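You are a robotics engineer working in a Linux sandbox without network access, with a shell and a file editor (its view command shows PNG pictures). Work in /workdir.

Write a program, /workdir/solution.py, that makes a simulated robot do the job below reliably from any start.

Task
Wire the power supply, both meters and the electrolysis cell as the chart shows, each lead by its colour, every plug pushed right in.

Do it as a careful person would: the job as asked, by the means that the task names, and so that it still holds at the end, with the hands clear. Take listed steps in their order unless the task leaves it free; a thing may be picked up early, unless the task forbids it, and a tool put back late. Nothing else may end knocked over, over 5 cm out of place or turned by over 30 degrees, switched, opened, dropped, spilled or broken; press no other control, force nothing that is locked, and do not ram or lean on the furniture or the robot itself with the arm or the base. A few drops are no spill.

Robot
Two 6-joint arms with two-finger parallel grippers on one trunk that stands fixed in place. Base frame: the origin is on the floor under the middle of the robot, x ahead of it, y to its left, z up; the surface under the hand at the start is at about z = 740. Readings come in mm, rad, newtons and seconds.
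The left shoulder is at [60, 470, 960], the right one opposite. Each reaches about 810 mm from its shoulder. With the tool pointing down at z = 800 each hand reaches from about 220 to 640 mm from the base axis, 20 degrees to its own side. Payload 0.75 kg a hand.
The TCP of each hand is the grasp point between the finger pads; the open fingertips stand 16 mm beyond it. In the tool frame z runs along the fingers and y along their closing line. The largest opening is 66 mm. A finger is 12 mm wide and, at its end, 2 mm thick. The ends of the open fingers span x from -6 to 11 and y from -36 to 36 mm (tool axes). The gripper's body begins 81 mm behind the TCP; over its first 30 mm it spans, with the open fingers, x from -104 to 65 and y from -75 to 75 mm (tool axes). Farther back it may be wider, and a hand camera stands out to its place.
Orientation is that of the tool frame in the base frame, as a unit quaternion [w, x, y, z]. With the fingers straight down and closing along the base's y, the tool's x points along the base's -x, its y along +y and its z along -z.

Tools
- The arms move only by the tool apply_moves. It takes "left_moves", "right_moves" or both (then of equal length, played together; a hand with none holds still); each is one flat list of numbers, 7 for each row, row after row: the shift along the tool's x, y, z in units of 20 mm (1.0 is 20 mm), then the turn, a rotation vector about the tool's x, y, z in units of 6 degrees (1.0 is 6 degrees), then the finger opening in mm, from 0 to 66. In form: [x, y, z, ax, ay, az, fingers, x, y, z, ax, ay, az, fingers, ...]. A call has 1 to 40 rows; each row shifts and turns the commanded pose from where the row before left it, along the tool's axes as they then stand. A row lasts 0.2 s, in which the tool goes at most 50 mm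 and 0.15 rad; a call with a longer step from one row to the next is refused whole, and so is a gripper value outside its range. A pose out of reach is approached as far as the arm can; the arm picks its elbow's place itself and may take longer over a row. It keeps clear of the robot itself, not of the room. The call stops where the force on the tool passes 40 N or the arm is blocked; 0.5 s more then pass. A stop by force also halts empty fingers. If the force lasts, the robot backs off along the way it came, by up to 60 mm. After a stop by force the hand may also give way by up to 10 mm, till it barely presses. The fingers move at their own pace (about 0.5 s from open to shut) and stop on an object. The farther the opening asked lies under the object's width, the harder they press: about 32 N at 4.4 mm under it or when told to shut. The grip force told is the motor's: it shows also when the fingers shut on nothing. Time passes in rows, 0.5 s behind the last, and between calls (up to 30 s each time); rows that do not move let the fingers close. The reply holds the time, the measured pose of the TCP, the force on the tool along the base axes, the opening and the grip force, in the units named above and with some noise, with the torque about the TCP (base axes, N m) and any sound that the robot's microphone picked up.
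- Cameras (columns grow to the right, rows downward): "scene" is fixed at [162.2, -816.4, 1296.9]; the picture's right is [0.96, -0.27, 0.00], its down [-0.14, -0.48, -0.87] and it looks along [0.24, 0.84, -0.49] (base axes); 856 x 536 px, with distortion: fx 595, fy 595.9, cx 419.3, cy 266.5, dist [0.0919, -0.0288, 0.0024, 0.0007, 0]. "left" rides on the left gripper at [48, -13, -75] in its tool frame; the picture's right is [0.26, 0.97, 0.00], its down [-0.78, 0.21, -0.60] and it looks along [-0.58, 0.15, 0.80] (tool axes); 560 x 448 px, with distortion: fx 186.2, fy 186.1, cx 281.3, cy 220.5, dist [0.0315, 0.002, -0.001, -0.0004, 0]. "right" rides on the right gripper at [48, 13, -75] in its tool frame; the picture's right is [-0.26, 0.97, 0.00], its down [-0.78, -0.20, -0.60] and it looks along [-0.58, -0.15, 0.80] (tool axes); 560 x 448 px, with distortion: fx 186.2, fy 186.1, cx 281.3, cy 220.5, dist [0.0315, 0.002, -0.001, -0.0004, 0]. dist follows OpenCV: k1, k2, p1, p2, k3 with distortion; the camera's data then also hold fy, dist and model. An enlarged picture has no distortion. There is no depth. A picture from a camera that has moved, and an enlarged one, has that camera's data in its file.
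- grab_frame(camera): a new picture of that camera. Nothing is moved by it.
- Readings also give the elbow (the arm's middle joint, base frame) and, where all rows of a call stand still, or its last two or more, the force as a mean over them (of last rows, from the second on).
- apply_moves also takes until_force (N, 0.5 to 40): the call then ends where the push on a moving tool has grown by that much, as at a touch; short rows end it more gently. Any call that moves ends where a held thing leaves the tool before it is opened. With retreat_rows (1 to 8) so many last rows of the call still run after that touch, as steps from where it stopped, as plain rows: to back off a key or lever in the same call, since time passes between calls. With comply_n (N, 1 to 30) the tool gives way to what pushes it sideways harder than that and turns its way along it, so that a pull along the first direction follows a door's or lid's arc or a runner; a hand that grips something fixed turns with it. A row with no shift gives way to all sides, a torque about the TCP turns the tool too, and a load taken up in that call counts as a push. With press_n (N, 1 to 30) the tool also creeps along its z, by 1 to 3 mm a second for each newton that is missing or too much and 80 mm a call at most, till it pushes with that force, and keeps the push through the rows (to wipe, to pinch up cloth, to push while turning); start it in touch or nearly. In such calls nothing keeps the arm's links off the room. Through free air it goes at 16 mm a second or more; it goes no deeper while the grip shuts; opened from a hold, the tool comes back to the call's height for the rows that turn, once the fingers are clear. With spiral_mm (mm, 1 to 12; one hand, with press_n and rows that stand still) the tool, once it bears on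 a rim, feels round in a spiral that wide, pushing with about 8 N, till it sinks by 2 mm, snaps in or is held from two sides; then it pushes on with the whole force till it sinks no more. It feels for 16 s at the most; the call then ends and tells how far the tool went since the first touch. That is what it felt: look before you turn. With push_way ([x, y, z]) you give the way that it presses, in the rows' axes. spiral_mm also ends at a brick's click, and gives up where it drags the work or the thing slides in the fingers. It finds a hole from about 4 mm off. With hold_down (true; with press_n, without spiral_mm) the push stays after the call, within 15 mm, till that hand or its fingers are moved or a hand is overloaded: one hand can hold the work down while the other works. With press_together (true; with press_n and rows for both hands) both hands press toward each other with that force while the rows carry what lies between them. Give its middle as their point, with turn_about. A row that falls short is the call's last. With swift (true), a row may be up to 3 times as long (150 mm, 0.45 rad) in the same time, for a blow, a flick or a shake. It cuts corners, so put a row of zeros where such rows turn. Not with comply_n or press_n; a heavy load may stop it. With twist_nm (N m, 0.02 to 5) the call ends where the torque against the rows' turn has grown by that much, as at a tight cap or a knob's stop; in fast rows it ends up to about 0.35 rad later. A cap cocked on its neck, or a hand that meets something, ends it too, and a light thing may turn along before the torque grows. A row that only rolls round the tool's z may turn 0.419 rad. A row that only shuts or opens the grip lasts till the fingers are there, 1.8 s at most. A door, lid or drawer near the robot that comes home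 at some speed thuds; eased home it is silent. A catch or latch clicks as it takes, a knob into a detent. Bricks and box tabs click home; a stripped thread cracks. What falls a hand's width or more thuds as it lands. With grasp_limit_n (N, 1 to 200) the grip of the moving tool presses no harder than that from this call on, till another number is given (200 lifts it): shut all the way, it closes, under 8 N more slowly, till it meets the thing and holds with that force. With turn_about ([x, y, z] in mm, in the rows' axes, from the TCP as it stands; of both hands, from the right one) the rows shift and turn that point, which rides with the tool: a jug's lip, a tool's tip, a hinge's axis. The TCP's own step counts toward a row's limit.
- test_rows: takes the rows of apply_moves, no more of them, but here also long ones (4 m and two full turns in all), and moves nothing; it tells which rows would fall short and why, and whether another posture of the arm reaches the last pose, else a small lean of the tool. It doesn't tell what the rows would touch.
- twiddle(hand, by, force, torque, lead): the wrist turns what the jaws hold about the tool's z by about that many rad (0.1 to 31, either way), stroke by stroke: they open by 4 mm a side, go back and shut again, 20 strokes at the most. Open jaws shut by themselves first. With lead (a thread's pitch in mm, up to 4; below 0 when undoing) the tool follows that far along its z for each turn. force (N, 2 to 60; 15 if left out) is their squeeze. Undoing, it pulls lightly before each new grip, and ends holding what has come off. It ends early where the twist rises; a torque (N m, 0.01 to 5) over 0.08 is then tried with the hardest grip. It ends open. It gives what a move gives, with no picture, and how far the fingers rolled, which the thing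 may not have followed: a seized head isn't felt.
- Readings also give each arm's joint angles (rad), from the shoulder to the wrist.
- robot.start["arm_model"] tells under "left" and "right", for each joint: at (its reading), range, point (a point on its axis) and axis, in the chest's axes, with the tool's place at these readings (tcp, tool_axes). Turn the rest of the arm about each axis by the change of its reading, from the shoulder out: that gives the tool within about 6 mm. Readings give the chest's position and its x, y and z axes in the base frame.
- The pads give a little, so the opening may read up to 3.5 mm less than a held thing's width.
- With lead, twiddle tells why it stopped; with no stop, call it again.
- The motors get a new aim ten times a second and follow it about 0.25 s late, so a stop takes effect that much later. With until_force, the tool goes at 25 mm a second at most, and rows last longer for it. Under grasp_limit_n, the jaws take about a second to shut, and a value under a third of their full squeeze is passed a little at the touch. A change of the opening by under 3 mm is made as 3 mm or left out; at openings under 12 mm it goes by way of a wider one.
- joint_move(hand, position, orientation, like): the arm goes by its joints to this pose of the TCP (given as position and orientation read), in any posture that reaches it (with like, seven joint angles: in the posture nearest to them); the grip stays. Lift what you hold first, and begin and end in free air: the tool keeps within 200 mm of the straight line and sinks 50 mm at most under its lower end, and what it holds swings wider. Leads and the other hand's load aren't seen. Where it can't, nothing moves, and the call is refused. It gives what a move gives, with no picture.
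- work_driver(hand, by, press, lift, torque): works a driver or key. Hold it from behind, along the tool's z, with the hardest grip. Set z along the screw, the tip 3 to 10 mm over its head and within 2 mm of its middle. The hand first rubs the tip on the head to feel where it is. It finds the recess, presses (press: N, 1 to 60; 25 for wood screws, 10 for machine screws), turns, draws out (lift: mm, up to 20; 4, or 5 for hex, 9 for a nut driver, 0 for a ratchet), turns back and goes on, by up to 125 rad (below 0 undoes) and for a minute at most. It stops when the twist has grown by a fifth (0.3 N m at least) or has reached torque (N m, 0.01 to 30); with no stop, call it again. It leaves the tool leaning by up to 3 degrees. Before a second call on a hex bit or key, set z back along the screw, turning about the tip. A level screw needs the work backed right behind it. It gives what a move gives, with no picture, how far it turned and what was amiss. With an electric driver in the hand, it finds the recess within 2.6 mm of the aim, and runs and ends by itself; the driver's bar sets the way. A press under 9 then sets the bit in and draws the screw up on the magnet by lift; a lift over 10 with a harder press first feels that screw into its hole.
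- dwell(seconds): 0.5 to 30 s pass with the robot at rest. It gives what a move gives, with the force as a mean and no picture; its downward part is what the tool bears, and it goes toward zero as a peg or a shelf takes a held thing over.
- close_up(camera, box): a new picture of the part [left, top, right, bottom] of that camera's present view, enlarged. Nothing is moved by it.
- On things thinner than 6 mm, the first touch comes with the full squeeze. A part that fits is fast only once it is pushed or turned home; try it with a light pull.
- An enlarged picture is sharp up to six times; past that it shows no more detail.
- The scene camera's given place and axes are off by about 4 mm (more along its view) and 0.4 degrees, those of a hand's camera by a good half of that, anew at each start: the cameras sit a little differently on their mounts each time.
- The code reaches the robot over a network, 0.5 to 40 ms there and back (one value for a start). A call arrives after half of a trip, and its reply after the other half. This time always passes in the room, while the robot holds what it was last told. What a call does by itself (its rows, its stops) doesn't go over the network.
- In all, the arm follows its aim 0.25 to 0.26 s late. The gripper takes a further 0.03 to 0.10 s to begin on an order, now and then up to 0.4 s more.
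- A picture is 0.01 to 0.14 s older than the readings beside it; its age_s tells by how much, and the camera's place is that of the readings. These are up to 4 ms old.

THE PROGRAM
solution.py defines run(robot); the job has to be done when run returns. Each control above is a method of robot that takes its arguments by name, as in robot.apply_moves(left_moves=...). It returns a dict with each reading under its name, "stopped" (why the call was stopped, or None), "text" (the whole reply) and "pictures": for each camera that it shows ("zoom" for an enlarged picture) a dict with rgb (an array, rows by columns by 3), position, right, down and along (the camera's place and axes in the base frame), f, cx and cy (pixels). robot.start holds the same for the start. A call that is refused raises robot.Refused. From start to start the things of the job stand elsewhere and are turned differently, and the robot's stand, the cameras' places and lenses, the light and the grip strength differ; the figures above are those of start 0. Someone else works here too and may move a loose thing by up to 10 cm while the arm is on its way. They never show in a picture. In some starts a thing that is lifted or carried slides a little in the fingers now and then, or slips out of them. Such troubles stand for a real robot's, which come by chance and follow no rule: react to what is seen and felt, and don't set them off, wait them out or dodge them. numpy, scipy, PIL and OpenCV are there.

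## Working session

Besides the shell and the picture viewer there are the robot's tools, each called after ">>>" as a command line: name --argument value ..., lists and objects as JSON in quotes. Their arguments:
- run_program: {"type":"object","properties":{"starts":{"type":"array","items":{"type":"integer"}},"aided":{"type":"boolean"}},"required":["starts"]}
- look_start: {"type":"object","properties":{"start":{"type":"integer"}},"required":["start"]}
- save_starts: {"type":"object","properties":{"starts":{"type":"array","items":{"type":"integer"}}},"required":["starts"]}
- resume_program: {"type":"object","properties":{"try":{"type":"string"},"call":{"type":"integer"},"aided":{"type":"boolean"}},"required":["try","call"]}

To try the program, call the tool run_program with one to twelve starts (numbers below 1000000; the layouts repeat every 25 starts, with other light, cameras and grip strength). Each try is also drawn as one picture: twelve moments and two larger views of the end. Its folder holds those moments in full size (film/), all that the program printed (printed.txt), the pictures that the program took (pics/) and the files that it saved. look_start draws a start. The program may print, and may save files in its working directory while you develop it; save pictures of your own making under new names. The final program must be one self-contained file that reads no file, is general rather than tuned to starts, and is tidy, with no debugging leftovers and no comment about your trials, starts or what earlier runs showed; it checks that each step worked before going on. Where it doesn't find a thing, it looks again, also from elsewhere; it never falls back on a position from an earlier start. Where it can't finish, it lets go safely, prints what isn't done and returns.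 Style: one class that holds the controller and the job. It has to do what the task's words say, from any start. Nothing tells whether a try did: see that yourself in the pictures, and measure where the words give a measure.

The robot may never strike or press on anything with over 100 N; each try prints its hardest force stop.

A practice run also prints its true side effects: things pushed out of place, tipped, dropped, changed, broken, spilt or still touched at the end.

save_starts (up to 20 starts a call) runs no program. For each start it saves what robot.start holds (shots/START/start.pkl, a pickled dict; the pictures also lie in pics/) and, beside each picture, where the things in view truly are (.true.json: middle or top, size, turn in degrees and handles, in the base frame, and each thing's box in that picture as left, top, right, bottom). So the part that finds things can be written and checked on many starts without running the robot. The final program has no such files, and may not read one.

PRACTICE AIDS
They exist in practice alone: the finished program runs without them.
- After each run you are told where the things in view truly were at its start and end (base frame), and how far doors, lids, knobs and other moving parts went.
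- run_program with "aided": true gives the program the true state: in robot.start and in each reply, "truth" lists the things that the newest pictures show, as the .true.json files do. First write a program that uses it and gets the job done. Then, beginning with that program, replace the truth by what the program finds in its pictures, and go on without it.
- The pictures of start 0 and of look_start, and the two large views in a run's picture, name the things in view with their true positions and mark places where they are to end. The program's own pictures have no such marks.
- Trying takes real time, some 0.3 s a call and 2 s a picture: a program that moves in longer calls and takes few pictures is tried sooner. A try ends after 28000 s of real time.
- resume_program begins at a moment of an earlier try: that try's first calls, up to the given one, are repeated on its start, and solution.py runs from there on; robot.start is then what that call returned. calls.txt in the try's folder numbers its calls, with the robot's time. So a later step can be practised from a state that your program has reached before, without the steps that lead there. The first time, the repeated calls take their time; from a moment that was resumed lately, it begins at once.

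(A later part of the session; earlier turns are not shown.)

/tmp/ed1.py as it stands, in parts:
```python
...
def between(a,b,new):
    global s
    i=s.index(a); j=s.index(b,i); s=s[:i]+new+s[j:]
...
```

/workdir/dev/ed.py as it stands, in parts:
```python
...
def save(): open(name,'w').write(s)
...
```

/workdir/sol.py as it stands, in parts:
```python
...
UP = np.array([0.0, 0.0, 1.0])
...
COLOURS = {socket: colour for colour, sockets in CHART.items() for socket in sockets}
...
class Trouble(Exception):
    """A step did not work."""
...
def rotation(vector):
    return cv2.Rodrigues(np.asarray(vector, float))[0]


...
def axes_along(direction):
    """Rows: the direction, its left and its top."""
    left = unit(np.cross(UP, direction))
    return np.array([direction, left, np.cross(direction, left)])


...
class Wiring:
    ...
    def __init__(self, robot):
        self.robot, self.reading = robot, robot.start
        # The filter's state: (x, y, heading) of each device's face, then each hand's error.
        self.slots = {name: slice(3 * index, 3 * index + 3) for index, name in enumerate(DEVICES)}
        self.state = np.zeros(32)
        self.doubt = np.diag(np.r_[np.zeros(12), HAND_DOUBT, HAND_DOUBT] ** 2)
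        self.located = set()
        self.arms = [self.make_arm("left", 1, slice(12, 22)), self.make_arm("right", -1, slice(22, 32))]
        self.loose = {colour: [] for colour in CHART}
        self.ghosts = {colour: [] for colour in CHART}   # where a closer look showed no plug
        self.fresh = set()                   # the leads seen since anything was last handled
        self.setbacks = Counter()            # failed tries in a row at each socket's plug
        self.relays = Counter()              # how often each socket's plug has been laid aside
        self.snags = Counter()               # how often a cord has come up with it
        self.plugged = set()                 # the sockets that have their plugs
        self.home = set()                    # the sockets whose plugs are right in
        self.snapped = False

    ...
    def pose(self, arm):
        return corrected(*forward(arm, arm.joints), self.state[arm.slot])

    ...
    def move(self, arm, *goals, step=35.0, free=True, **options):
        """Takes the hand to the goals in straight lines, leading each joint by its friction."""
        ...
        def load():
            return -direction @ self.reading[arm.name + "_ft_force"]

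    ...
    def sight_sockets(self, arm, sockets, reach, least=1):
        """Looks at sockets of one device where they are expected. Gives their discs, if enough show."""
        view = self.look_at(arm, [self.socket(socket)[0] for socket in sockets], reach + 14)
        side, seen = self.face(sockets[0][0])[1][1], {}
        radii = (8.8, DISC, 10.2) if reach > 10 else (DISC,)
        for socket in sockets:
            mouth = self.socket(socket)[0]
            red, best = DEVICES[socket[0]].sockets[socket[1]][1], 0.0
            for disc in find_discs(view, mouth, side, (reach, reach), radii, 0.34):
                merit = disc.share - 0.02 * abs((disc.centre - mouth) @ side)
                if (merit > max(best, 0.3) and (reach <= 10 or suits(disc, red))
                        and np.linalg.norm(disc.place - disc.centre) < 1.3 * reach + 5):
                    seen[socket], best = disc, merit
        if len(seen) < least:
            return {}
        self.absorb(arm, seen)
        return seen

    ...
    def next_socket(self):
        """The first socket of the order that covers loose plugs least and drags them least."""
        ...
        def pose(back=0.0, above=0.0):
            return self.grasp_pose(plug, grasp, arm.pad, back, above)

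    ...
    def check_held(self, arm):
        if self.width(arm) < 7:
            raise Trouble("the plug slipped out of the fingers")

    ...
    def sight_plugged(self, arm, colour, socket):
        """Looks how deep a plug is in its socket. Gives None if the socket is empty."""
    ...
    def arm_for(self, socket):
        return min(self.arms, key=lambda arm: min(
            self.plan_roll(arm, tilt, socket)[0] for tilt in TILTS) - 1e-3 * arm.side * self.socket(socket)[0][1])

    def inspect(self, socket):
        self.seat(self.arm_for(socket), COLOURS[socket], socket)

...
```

```bash
cd /workdir && sed -n 1170,1519p sol.py; cat dev/wrap.py; cat dev/mk.sh; cat dev/ed.py
```

```text
        middle, direction = arm.held
        arm.held = middle + share * (arm.camera.position - middle), direction

    def sight_held(self, arm, colour):
        """Measures how the plug sits in the fingers. Gives how far it is from what was thought."""
        self.check_held(arm)
        position, axes = self.pose(arm)
        plug = position + axes @ arm.held[0], axes @ arm.held[1]
        view = self.look_at(arm, [plug[0] - 27 * plug[1], plug[0] + 20 * plug[1]], 10)
        plug = view.position + (plug[0] - view.position) / (1 - arm.nearer), plug[1]
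        near = np.sign(arm.camera.position[1])

        def visible(points):
            return (points[:, 0] < -17) | ((points[:, 0] > 3) & (points[:, 1] * near < 2))

        def fit(pitch, doubt):
            start = varied(plug, np.array([0, 0, -HANDLE * pitch, 0, pitch]))
            start = best_start(view, colour, start, np.arange(-12, 12.1), np.arange(-3, 3.1, 0.75), [0])[1]
            return fit_plug(view, colour, plug, np.array([3, 2, 2, 0.015, doubt]), start, visible)

        # The plug is taken to have pivoted between the pads only where that fits plainly better.
        fits = [fit(0, 0.03)]
        for pitch in (0,) if fits[0][1] > 0.5 else (0, -0.3, 0.3):
            pivoted, share = fit(pitch, 0.2)
            fits.append((pivoted, share - (0.06 if pivoted[1] @ plug[1] < 0.99 else 1)))
        plug, share = max(fits, key=lambda found: found[1])
        arm.snagged = snagged(view, colour, plug)
        if share < 0.4:
            return 0.0
        before, arm.held = arm.held, (axes.T @ (plug[0] - position), axes.T @ plug[1])
        self.draw_nearer(arm, arm.nearer)
        return np.linalg.norm(arm.held[0] - before[0]) + 80 * np.linalg.norm(arm.held[1] - before[1])

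    def lay_down(self, arm, pose):
        self.travel(arm, (pose[0] + 24 * UP, pose[1]), near=110)
        self.move(arm, (pose[0] + UP, pose[1]), step=8, free=False)
        self.let_go(arm)

    def let_go(self, arm):
        self.set_grip(arm, OPEN)
        arm.held = None
        position, axes = self.pose(arm)
        self.move(arm, (position - 20 * axes[:, 2], axes), (position - 45 * axes[:, 2], axes), step=12)

    def tip(self, arm, socket):
        """Where the held plug's tip is by the readings: into the socket, to its left, above it."""
        position, axes = self.pose(arm)
        mouth, inward = self.socket(socket)
        return axes_along(inward) @ (position + axes @ (arm.held[0] + TIP * arm.held[1]) - mouth)

    def depth(self, arm, socket):
        return self.tip(arm, socket)[0]

    def enter(self, arm, colour, socket, roll):
        """Brings the held plug to a socket, leads its pin into the mouth and pushes it in."""
        def pose(depth, aside=0.0, above=0.0):
            middle, inward = self.plug_at(socket, depth)
            return self.carrying(arm.held, (middle + [0, aside, above] @ axes_along(inward), inward), roll)

        def advance(depth, aside, above, step, give):
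            mouth, inward = self.socket(socket)
            target = mouth + [depth, aside * arm.side, above] @ axes_along(inward)
            self.slide(arm, arm.held[0] + TIP * arm.held[1], target, inward, step, give)

        def gets_in(force, most, least_depth):
            self.push(arm, socket, force, most)
            if self.snapped:
                return True
            self.check_held(arm)
            seen = self.sight_sockets(arm, [socket], 10)
            depth, *off = self.tip(arm, socket)
            if seen and -8 < depth <= least_depth:
                self.learn_from_rim(arm, socket)
            return depth > least_depth and (np.linalg.norm(off) < 5 or most == FIRM)

        if self.collides(pose(PIN), 0):
            raise Trouble(f"the {colour} plug is held so that the hand would touch the {socket[0]}")
        self.travel(arm, pose(-36, -3 * arm.side, 25))
        self.snapped = False
        for aim in AIMS:
            self.move(arm, pose(-34, -3 * arm.side), pose(-26, -3 * arm.side), step=8)
            self.check_held(arm)
            if not (self.sight_sockets(arm, [socket], 10) or self.sight_sockets(arm, [socket], 16)):
                raise Trouble(f"the socket of the {socket[0]} isn't where it was")
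            for _ in range(3):
                self.move(arm, pose(-26), pose(-15, 0, 1), step=4)
                if self.sight_held(arm, colour) < 3.5:
                    break
            self.sight_sockets(arm, [socket], 5) or self.sight_sockets(arm, [socket], 14)
            advance(-5, *aim, 2.5, 8)
            self.sight_sockets(arm, [socket], 3)
            advance(5.5, *aim, 2.0, 4.0)
            self.loosen(socket[0], 3, 0.5, 0.005)
            self.sight_sockets(arm, [socket], 6)
            # A pin that is in the mouth goes on under a light push; one on the rim doesn't.
            if (gets_in(6, 9, np.clip(self.depth(arm, socket) + 4, 1, 4.5))
                    and (self.snapped or gets_in(8.5, FIRM, 8))):
                return
            self.move(arm, pose(-10), step=4, free=False)
        raise Trouble(f"the {colour} plug didn't find its socket")

    def learn_from_rim(self, arm, socket):
        """Corrects how far the held plug is from the camera, given that its pin rests on the rim."""
        inward = self.pose(arm)[1].T @ self.socket(socket)[1]
        share = 0.8 * self.depth(arm, socket) / ((arm.held[0] - arm.camera.position) @ inward)
        share = np.clip(arm.nearer + share, NEARER - 0.06, NEARER + 0.08) - arm.nearer
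        arm.nearer += share
        self.draw_nearer(arm, share)

    def push(self, arm, socket, force, most):
        """Pushes the held plug along its socket, harder and harder, till it is home or the most is reached.

        The joints are springs, so a force is made by commanding each beyond its place. The plug
        is rocked so that it can't jam. A device that gives way comes to lie square to its rail.
        """
        mouth, inward = self.socket(socket)
        heading, tip = heading_of(inward), arm.held[0] + TIP * arm.held[1]
        axes = self.pose(arm)[1]
        axes = rotation(np.cross(axes @ arm.held[1], inward)) @ axes
        _, line, height = self.tip(arm, socket)
        lift = twist = 0.0

        def given_way():
            depth, aside, _ = self.tip(arm, socket) - [0, line, 0]
            squared = max((depth - 13) / 150, aside / PIVOT * np.sign(heading))
            swung = np.clip(aside, *sorted((0, PIVOT * heading)))
            return depth, swung, aside - swung, -np.sign(heading) * np.clip(squared, 0, abs(heading))

        for stroke in range(24):
            position, now = self.pose(arm)
            depth, _, stray, turn = given_way()
            point = np.r_[(position + now @ tip)[:2], mouth[2] + 0.3 * height]
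            goal = rotation(UP * turn) @ axes
            if stroke:
                lift = np.clip(lift + 0.8 * (point - goal @ tip - position)[2], -6, 6)
                twist = np.clip(twist + 0.6 * turn_of(goal @ now.T)[2], -0.06, 0.06)
            goal = rotation(UP * twist) @ goal
            joints = self.joints_for(arm, (point + 2 * inward + lift * UP - goal @ tip, goal), arm.joints)
            if joints is None:
                break
            last, force = self.snapped, 18 if self.snapped else force
            jacobian = forward(arm, joints)[2]
            way = np.sign(np.linalg.lstsq(jacobian, np.r_[inward, 0, 0, 0], rcond=None)[0])
            rock = (min(force, 27) - 6) * np.array([0, 0.16 * (-1) ** stroke, 0.28])
            load = force, -np.clip(0.5 * stray, -3, 3), -0.3 * rock[2]
            loads = np.outer([0.7, 1, 1, 1, 0.6], load) + np.outer([0, 1, -1, 0, 0], rock)
            self.play(arm, [
                self.aim(arm, joints + jacobian.T @ np.r_[load, np.cross(goal @ tip, load)] / STIFFNESS, way)
                for load in loads @ axes_along(level(heading + turn))])
            if self.depth(arm, socket) < depth + 2:
                force += 2.5
            depth, _, above = self.tip(arm, socket)
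            tips = force > 20 and above > max(height, 0) + 3
            stuck = force > most or depth > 38 or tips or "force" in (self.reading["stopped"] or "")
            if last or self.width(arm) < 7 or (stuck and not self.snapped):
                break
        self.play(arm, [self.aim(arm, arm.joints, 0)] * 2)
        depth, swung, _, turn = given_way()
        shift = [max(0.0, depth - (17 if self.snapped else 12)), swung, 0] @ axes_along(inward)
        self.state[self.slots[socket[0]]][2] += turn
        self.state[self.slots[socket[0]]][:2] += (mouth + shift - self.socket(socket)[0])[:2]
        self.loosen(socket[0], *most * np.array([0.35, 0.15, 0.002]))

    def sight_plugged(self, arm, colour, socket):
        """Looks how deep a plug is in its socket. Gives None if the socket is empty."""
        disc = self.sight_device(arm, socket).get(socket)
        home = self.plug_at(socket, PIN)
        view = self.look_at(arm, [home[0]], 36)

        def visible(points):
            return points[:, 0] < (-4 if colour == "black" else TIP)

        contrast, start = best_start(view, colour, home, np.arange(-14, 2.1, 1), np.arange(-2, 2.1, 1), [0], visible)
        plug, share = fit_plug(view, colour, home, np.array([8, 1, 0.3, 0.03, 0.01]), start, visible)
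        if share > 0.4 and contrast > 0.1:
            return PIN + (plug[0] - home[0]) @ home[1]
        if disc is None or disc.share < 0.9:             # something covers the socket
            return PIN if socket in self.home else 10.0
        return None

    def retake(self, arm, socket, depth):
        """Takes hold of a plug that is part of the way in. Tells whether it is there."""
        (cost, roll), tilt = min(((self.plan_roll(arm, tilt, socket), tilt) for tilt in TILTS),
                                 key=lambda option: option[0][0] + abs(option[1] - 27) / 40)
        if not np.isfinite(cost):
            raise Trouble("the socket is out of this arm's reach")
        plug = self.plug_at(socket, depth)
        position, axes = self.carrying(self.held_at(tilt), plug, roll)
        position = position - axes @ (arm.pad - PAD)
        arm.grip = OPEN
        self.travel(arm, (position - 45 * axes[:, 2], axes))
        self.move(arm, (position - 14 * axes[:, 2], axes), step=8)
        self.sight_sockets(arm, [socket], 5)
        shift = self.plug_at(socket, depth)[0] - plug[0]
        self.slide(arm, np.zeros(3), position + shift, axes[:, 2], 3.0, 6)
        self.shut(arm)
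        position, axes = self.pose(arm)
        arm.held, arm.taken = (axes.T @ (plug[0] + shift - position), axes.T @ plug[1]), None
        return self.width(arm) > 7

    def seat(self, arm, colour, socket):
        """Sees to it that a plug which is in its socket gets right home."""
        for pushes in range(6):
            depth = self.sight_plugged(arm, colour, socket)
            if depth and depth > PIN - 0.9 - 0.45 * pushes and (socket in self.home or pushes > 2):
                return self.home.add(socket)
            if depth is None or depth < PIN - 3:
                self.home.discard(socket)
            if depth is None or not self.retake(arm, socket, depth):
                self.plugged.discard(socket)
                self.home.discard(socket)
                self.loose[colour].append(self.plug_at(socket, -20))
                self.fresh.clear()
                raise Trouble(f"the {colour} plug is out of its socket")
            self.snapped = socket in self.home
            self.push(arm, socket, 8.5, FIRM)
            self.leave_in(arm, socket)
        raise Trouble(f"the {colour} plug doesn't go home")

    def leave_in(self, arm, socket):
        self.plugged.add(socket)
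        if self.snapped:
            self.home.add(socket)
        self.let_go(arm)

    # ---------------------------------------------------------------- the job

    def relay(self, plug, socket, tangled=False):
        """Takes the plug for a socket and lays it down at a better place."""
        colour, tries = COLOURS[socket], self.setbacks[socket]
        self.setbacks[socket] += 1
        tangled |= tries > 0 or cover(plug, self.cords(socket, self.pairs())) > 35
        ways = list(islice(self.grasps(plug, (0, 0, 7, -6)[(tries + 1) % 4]), 12))
        arm, grasp, _, _ = self.plan_relay(plug, socket, ways, tangled and self.relays[socket] < 3)
        seen, covered = self.sight_loose(arm, colour, plug, grasp)
        self.take(arm, colour, seen, grasp)
        self.lay_aside(arm, grasp, seen, socket, tangled or covered)

    def lay_aside(self, arm, grasp, plug, socket, tangled):
        """Lays a plug that has just been taken down elsewhere, and looks what that has moved.

        If a cord has come up with it, it first goes straight down, so that the cord springs back.
        """
        tangled = (tangled and self.relays[socket] < 3) or (arm.snagged and self.relays[socket] < 6)
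        self.snags[socket] += tangled and arm.snagged
        if arm.snagged and self.snags[socket] % 2:
            ahead = level(heading_of(plug[1]))
            spot, laying = (np.r_[plug[0][:2], PLUG_Z] - 32 * ahead, ahead), grasp
        else:
            _, _, spot, laying = self.plan_relay(plug, socket, [(arm, grasp)], tangled)
        self.lay_down(arm, self.grasp_pose(spot, laying, arm.pad))
        self.replace(COLOURS[socket], plug, [spot])
        self.setbacks[socket] = 0
        self.relays[socket] += 1
        if tangled and self.plugged:
            nearest = min(self.plugged, key=lambda other: np.linalg.norm(self.socket(other)[0] - plug[0]))
            self.loosen(nearest[0], 3, 3, 0.03)
            self.sight_device(self.arm_for(nearest), nearest)
        self.search(COLOURS[socket])

    def wire(self, plug, socket):
        """Takes a plug and pushes it into its socket, unless it first has to be laid elsewhere."""
        colour, way = COLOURS[socket], self.plan(plug, socket)
        if way is None or self.setbacks[socket] % 4:
            return self.relay(plug, socket)
        arm, grasp, roll = way
        self.sight_device(arm, socket)
        seen, covered = self.sight_loose(arm, colour, plug, grasp)
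        if covered and self.relays[socket] < 3:
            return self.relay(seen, socket, tangled=True)
        self.setbacks[socket] += 1
        self.take(arm, colour, seen, grasp)
        if arm.snagged and self.relays[socket] < 4:
            return self.lay_aside(arm, grasp, seen, socket, tangled=True)
        self.enter(arm, colour, socket, roll)
        self.replace(colour, seen, [])
        self.setbacks[socket] = 0
        self.leave_in(arm, socket)
        self.seat(arm, colour, socket)
        if self.unwired(colour):
            self.search(colour)

    def wire_next(self):
        """Wires the plug whose turn it is; but first clears away any that its cord would cover."""
        socket = self.next_socket()
        colour, pairs = COLOURS[socket], self.pairs()
        if colour not in self.fresh:
            return self.search(colour)
        mouth, inward = self.socket(socket)
        lead = lead_between(self.ends(colour, {**pairs, socket: None}), CORD_LENGTHS[colour])
        lanes = (mouth - np.outer(np.arange(0, 120, 4), inward),
                 lead[-36:] if CHART[colour].index(socket) else lead[:36])
        for other, plug in pairs.items():
            if (other != socket and self.relays[other] + self.setbacks[other] < 2
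                    and max(cover(plug, lane) for lane in lanes) > 20):
                return self.relay(plug, other)
        self.wire(pairs[socket], socket)

    def arm_for(self, socket):
        return min(self.arms, key=lambda arm: min(
            self.plan_roll(arm, tilt, socket)[0] for tilt in TILTS) - 1e-3 * arm.side * self.socket(socket)[0][1])

    def inspect(self, socket):
        self.seat(self.arm_for(socket), COLOURS[socket], socket)

    def put_back(self, arm):
        """Lays a plug that the hand still holds where it was taken from, and opens the fingers."""
        if arm.held and arm.taken and self.width(arm) > 7:
            position, axes = self.pose(arm)
            self.move(arm, (position - 25 * axes @ arm.held[1] + 2 * UP, axes), step=6, free=False)
            self.lay_down(arm, arm.taken)
        elif arm.grip < OPEN:
            self.let_go(arm)

    def attempt(self, step, *arguments):
        """Does a step; if that fails, frees the hands."""
        try:
            step(*arguments)
        except (Trouble, self.robot.Refused, ValueError, cv2.error) as trouble:
            print(f"A step failed: {trouble}.")
            for arm in self.arms:
                for remedy in (self.put_back, self.let_go):
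                    try:
                        remedy(arm)
                        break
                    except Trouble:
                        pass

    def run(self):
        self.attempt(self.survey)
        for _ in range(3 if len(self.located) == len(DEVICES) else 0):
            for colour in filter(self.unwired, CHART):
                self.attempt(self.search, colour)
            for _ in range(70):
                if self.pairs():
                    self.attempt(self.wire_next)
            for socket in sorted(self.plugged, key=lambda socket: self.socket(socket)[0][1]):
                self.attempt(self.inspect, socket)
            if len(self.home) == 2 * len(CHART):
                break
        for arm in self.arms:
            self.attempt(self.park, arm)
        for colour, sockets in CHART.items():
            for name, index in sockets:
                if (name, index) not in self.home:
                    print(f"Not done: the {colour} lead isn't home in socket {index + 1} of the {name}.")


def run(robot):
    Wiring(robot).run()


# ======== dev logging ========
import pickle as _pk, time as _tm, sys as _sys, traceback as _tb
np.set_printoptions(precision=1, suppress=True, linewidth=220)
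_MAXT=12; _LOG=[]; _OUT=[None]; _TRUTH={}; _W=[None]
def _P(*a):
    if _OUT[0] is None: _OUT[0]=open('log.txt','w')
    print(*a,file=_OUT[0],flush=True)
class _Rec:
    def __init__(s,r): s._r=r; s.start=r.start; s.Refused=getattr(r,'Refused',Exception); s.n=0; _LOG.append(('start',{},_strip(r.start)))
    def __getattr__(s,name):
        def f(**k):
            o=getattr(s._r,name)(**k); s.n+=1; _LOG.append((name,k,_strip(o))); _TRUTH['now']=o.get('truth') or []
            for t in _TRUTH['now']:
                if 'plug' not in t['name']: _TRUTH[t['name']]=t
            if o.get('stopped'): _P('   STOPPED',s.n,o['stopped'][:75])
            if name=='apply_moves':
                x=[l for l in o['text'].split('\n') if not l.startswith(('left_','right_','chest','clock','left joints','right joints','stops so far','stopped in','truth')) and l.strip()]
                if x: _P('   TEXT',s.n,x)
            return o
        return f
def _strip(o): return {k:({c:{a:b for a,b in p.items() if a!='rgb'} for c,p in v.items()} if k=='pictures' else v) for k,v in o.items()}
def _pl(p): return f"{p[0]} h{np.degrees(heading_of(p[1])):.1f} p{np.degrees(np.arcsin(p[1][2])):.1f}"
def _tp(colour,near):
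    T=[t for t in _TRUTH.get('now',[]) if t['name']==colour+' plug']
    if not T: return ''
    t=min(T,key=lambda t:np.linalg.norm(np.array(t['centre'])-near)); return f"true {t['centre']} h{(t['yaw']+270)%360-180:.0f} p{t['tilt']-90}"
def _held(w,arm):
    p,R=w.pose(arm); return p+R@arm.held[0],R@arm.held[1]
def _tip(w,arm,so):
    m,a=_held(w,arm); s,i=w.socket(so); return axes_along(i)@(m+TIP*a-s)
def _wrap(name,after=None,before=None):
    f=getattr(Wiring,name)
    def g(w,*a,**k):
        b=before(w,*a,**k) if before else None
        try: r=f(w,*a,**k)
        except Trouble as e:
            if name in('wire_next','inspect'): 
                _P(f'[{w.robot.n}] TROUBLE',e); _TRUTH['n']=_TRUTH.get('n',0)+1
                if _TRUTH['n']>=_MAXT: raise RuntimeError('too many troubles')
            raise
        t=after(w,r,b,*a,**k) if after else None
        if t: _P(f"[{w.robot.n} {w.reading['clock']:.0f}s] {name}",t)
        return r
    setattr(Wiring,name,g)
def _dev(w): return ' '.join(f"{n[:3]} {w.state[s][0]:.1f},{w.state[s][1]:.1f},{np.degrees(w.state[s][2]):.1f}" for n,s in w.slots.items())
def _tdev(n):
    t=_TRUTH.get({'supply':'power supply','cell':'electrolysis cell'}.get(n,n))
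    if not t: return ''
    h=np.radians(t['yaw']+90); return f"true {np.array(t['centre'][:2])-60*level(h)[:2]} {t['yaw']+90:.0f}"
def _err(w,arm): return f"t{w.state[arm.slot][:3]} w{np.degrees(forward(arm,arm.joints)[2][3:]@w.state[arm.slot][3:9])} s{100*w.state[arm.slot][9]:.1f}"
_wrap('survey_from',lambda w,r,b,arm,*a:f"{arm.name} {_dev(w)} {_err(w,arm)}")
_wrap('search',lambda w,r,b,c:f"{c} calls {w.robot.n-b} "+' | '.join(_pl(p)+' '+_tp(c,p[0]) for p in w.loose[c]),lambda w,c:w.robot.n)
_wrap('sight_loose',lambda w,r,b,arm,c,p,*a:f"{c} {_pl(r[0])} {_tp(c,r[0][0])} {'OVERLAIN' if r[1] else ''}")
_wrap('plan_relay',lambda w,r,b,p,so,ways,t:f"{so} {'TANGLED' if t else ''} {r[0].name} {tuple(r[1])} from {_pl(p)} to {_pl(r[2])}")
_wrap('take',lambda w,r,b,arm,c,p,tilt,*a:f"{arm.name} {c} {tuple(tilt)} width {w.width(arm)} grip {w.reading[arm.name+'_finger_force']} {'SNAGGED' if arm.snagged else ''}")
_wrap('set_grip',lambda w,r,b,arm,o,**k:f"{k} pad {w.pose(arm)[0]+w.pose(arm)[1]@PAD} F {w.reading[arm.name+'_ft_force']} w {w.width(arm)} {w.reading[arm.name+'_finger_force']}" if o==0 else None)
_wrap('sight_held',lambda w,r,b,arm,c:f"{_pl(_held(w,arm))} {_tp(c,_held(w,arm)[0])} change {arm.held[0]-b[0]} {np.degrees(np.cross(b[1],arm.held[1]))} pad {arm.pad}",lambda w,arm,c:arm.held)
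_wrap('absorb',lambda w,r,b,arm,d:_TRUTH.update(seen=[(s[0][:3],s[1],round(float(x.share),2)) for s,x in d.items()]))
_wrap('sight_sockets',lambda w,r,b,arm,so,*a,**k:f"{_TRUTH['seen'] if r else 'NONE '+str(so)} moved {w.state[w.slots[so[0][0]]]*[1,1,57.3]-b[0]} hand {w.state[arm.slot][:3]-b[1]} now {w.state[w.slots[so[0][0]]]*[1,1,57.3]} {_tdev(so[0][0])}",lambda w,arm,so,*a,**k:(w.state[w.slots[so[0][0]]]*[1,1,57.3],w.state[arm.slot][:3].copy()))
_wrap('enter',lambda w,r,b,arm,c,so,ro:f"{c} {so} roll {ro} tip {_tip(w,arm,so)}",lambda w,arm,c,so,ro:_TRUTH.update(so=so,c=c))
_wrap('learn_from_rim',lambda w,r,b,arm,so:f'depth {b:.1f} nearer {arm.nearer:.3f}',lambda w,arm,so:w.depth(arm,so))
_wrap('retake',lambda w,r,b,arm,so,d:_TRUTH.update(so=so,c=COLOURS[so]) or f"{arm.name} {so}")
_wrap('push',lambda w,r,b,arm,so,f0,f1:f"{'light' if f1<20 else ''}{so} calls {w.robot.n-b} snapped {w.snapped}",lambda w,*a:w.robot.n)
_wrap('locate',lambda w,r,b,n,y:f"{n} {_dev(w)}")
_wrap('inspect')
_wrap('sight_plugged',lambda w,r,b,arm,c,so:f"{c} {so} depth {r and round(r,1)} {_tp(c,w.socket(so)[0])}")
def _play(w,r,b,arm,*a,**k):
    if arm.held is not None and 'so' in _TRUTH and np.linalg.norm(_tip(w,arm,_TRUTH['so']))<30:
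        return f"tip {_tip(w,arm,_TRUTH['so'])} h{np.degrees(heading_of(_held(w,arm)[1])):.1f} F {w.reading[arm.name+'_ft_force']} w {w.width(arm)} {_tp(_TRUTH['c'],_held(w,arm)[0])} {_tdev(_TRUTH['so'][0])}"
_SNAP={}
def _snap(w,arm,box):
    import copy; fr=[(f.f_code.co_name,{k:v for k,v in f.f_locals.items() if k in('colour','socket','sockets','reach','share','plug','x','y','depth')}) for f,_ in _tb.walk_stack(_sys._getframe(2)) if f.f_code.co_name in('sight_sockets','sight_held','sight_loose','overview','sight_plugged','survey_from')][:1]
    _SNAP[w.robot.n+1]=(arm.name,fr,_pk.dumps({k:v for k,v in w.__dict__.items() if k not in('robot','reading')}),_strip(w.reading))
_wrap('photo',None,_snap)
_wrap('play',_play)
def _snap2(w,*a):
    _SNAP[('w',w.robot.n)]=(None,a,_pk.dumps({k:v for k,v in w.__dict__.items() if k not in('robot','reading')}),_strip(w.reading))
_wrap('wire_next',None,_snap2)
_RESUME=None; _EXP=None
def run(robot):
    r=_Rec(robot); t=_tm.time()
    try:
        if _RESUME:
            import glob as _g
            sn=_pk.load(open(sorted(_g.glob(f'/workdir/runs/{_RESUME[0]}*'))[0]+'/snap.pkl','rb'))[_RESUME[1]]
            w=Wiring.__new__(Wiring); w.__dict__.update(_pk.loads(sn[2])); w.robot=r; w.reading=sn[3]; r.n=_RESUME[1] if isinstance(_RESUME[1],int) else _RESUME[1][1]
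            Wiring.survey=lambda w:None
        else: w=Wiring(r)
        (_EXP or Wiring.run)(w); _P('END',len(w.home),'calls',r.n,'real',round(_tm.time()-t))
    except Exception: _P(_tb.format_exc()[-1500:]); print('CRASH')
    finally: _pk.dump(_LOG,open('log.pkl','wb')); _pk.dump(_SNAP,open('snap.pkl','wb'))
cd /workdir; cat sol.py dev/wrap.py $1 > solution.py; python3 -m py_compile solution.py
s=None
def load(f):
    global s,name; name=f; s=open(f).read()
def save(): open(name,'w').write(s)
def rep(a,b,n=1):
    global s
    assert s.count(a)>=1,a
    s=s.replace(a,b) if n==0 else s.replace(a,b,n)
def between(a,b,new):
    global s
    i=s.index(a); j=s.index(b,i); s=s[:i]+new+s[j:]
```

```bash
cd /workdir && cp sol.py dev/sol_030.py && python3 - <<'E'
import sys; sys.path.insert(0,'dev'); import ed
ed.load('sol.py')
ed.rep('''        self.plugged = set()                 # the sockets that have their plugs
''','''        self.entered = set()                 # the sockets where a plug may have stayed
        self.plugged = set()                 # the sockets that have their plugs
''')
ed.rep('''merit = disc.share - 0.02 * abs((disc.centre - mouth) @ side)''',
       '''merit = disc.share - 0.2 * abs((disc.centre - mouth) @ side) / max(reach, 10)''')
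ed.rep('''        def gets_in(force, most, least_depth):
''','''        def sees_socket(depth, aside, above):
            self.move(arm, pose(-34, aside * arm.side, above),
                      pose(depth, aside * arm.side, above), step=8)
            self.check_held(arm)
            return self.sight_sockets(arm, [socket], 10) or self.sight_sockets(arm, [socket], 16)

        def gets_in(force, most, least_depth):
''')
ed.between('''            self.move(arm, pose(-34, -3 * arm.side), pose(-26, -3 * arm.side), step=8)
''','''            for _ in range(3):
                self.move(arm, pose(-26)''','''            if not any(sees_socket(*place) for place in ((-26, -3, 0), (-30, 4, -5), (-30, -10, -5))):
                raise Trouble(f"the socket of the {socket[0]} isn't where it was")
''')
ed.rep('''            # A pin that is in the mouth goes on under a light push; one on the rim doesn't.
''','''            self.entered.add(socket)
            # A pin that is in the mouth goes on under a light push; one on the rim doesn't.
''')
ed.rep('''            goal = rotation(UP * turn) @ axes
''','''            nose_up = -axes_along(inward)[1] * np.radians(0.1 + 0.08 * force)
            goal = rotation(UP * turn) @ rotation(nose_up) @ axes
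''')
ed.rep('''        is rocked so that it can't jam. A device that gives way comes to lie square to its rail.
''','''        is rocked, and held nose up against the load that dips it, so that it can't jam. A device
        that gives way comes to lie square to its rail.
''')
ed.rep('''        socket = self.next_socket()
        colour, pairs''','''        for socket in self.entered - self.plugged:
            self.entered.discard(socket)
            if self.sight_plugged(self.arm_for(socket), COLOURS[socket], socket):
                self.plugged.add(socket)
                return self.inspect(socket)
        socket = self.next_socket()
        colour, pairs''')
ed.save()
E
sh dev/mk.sh; echo ok
```

```text
ok
```

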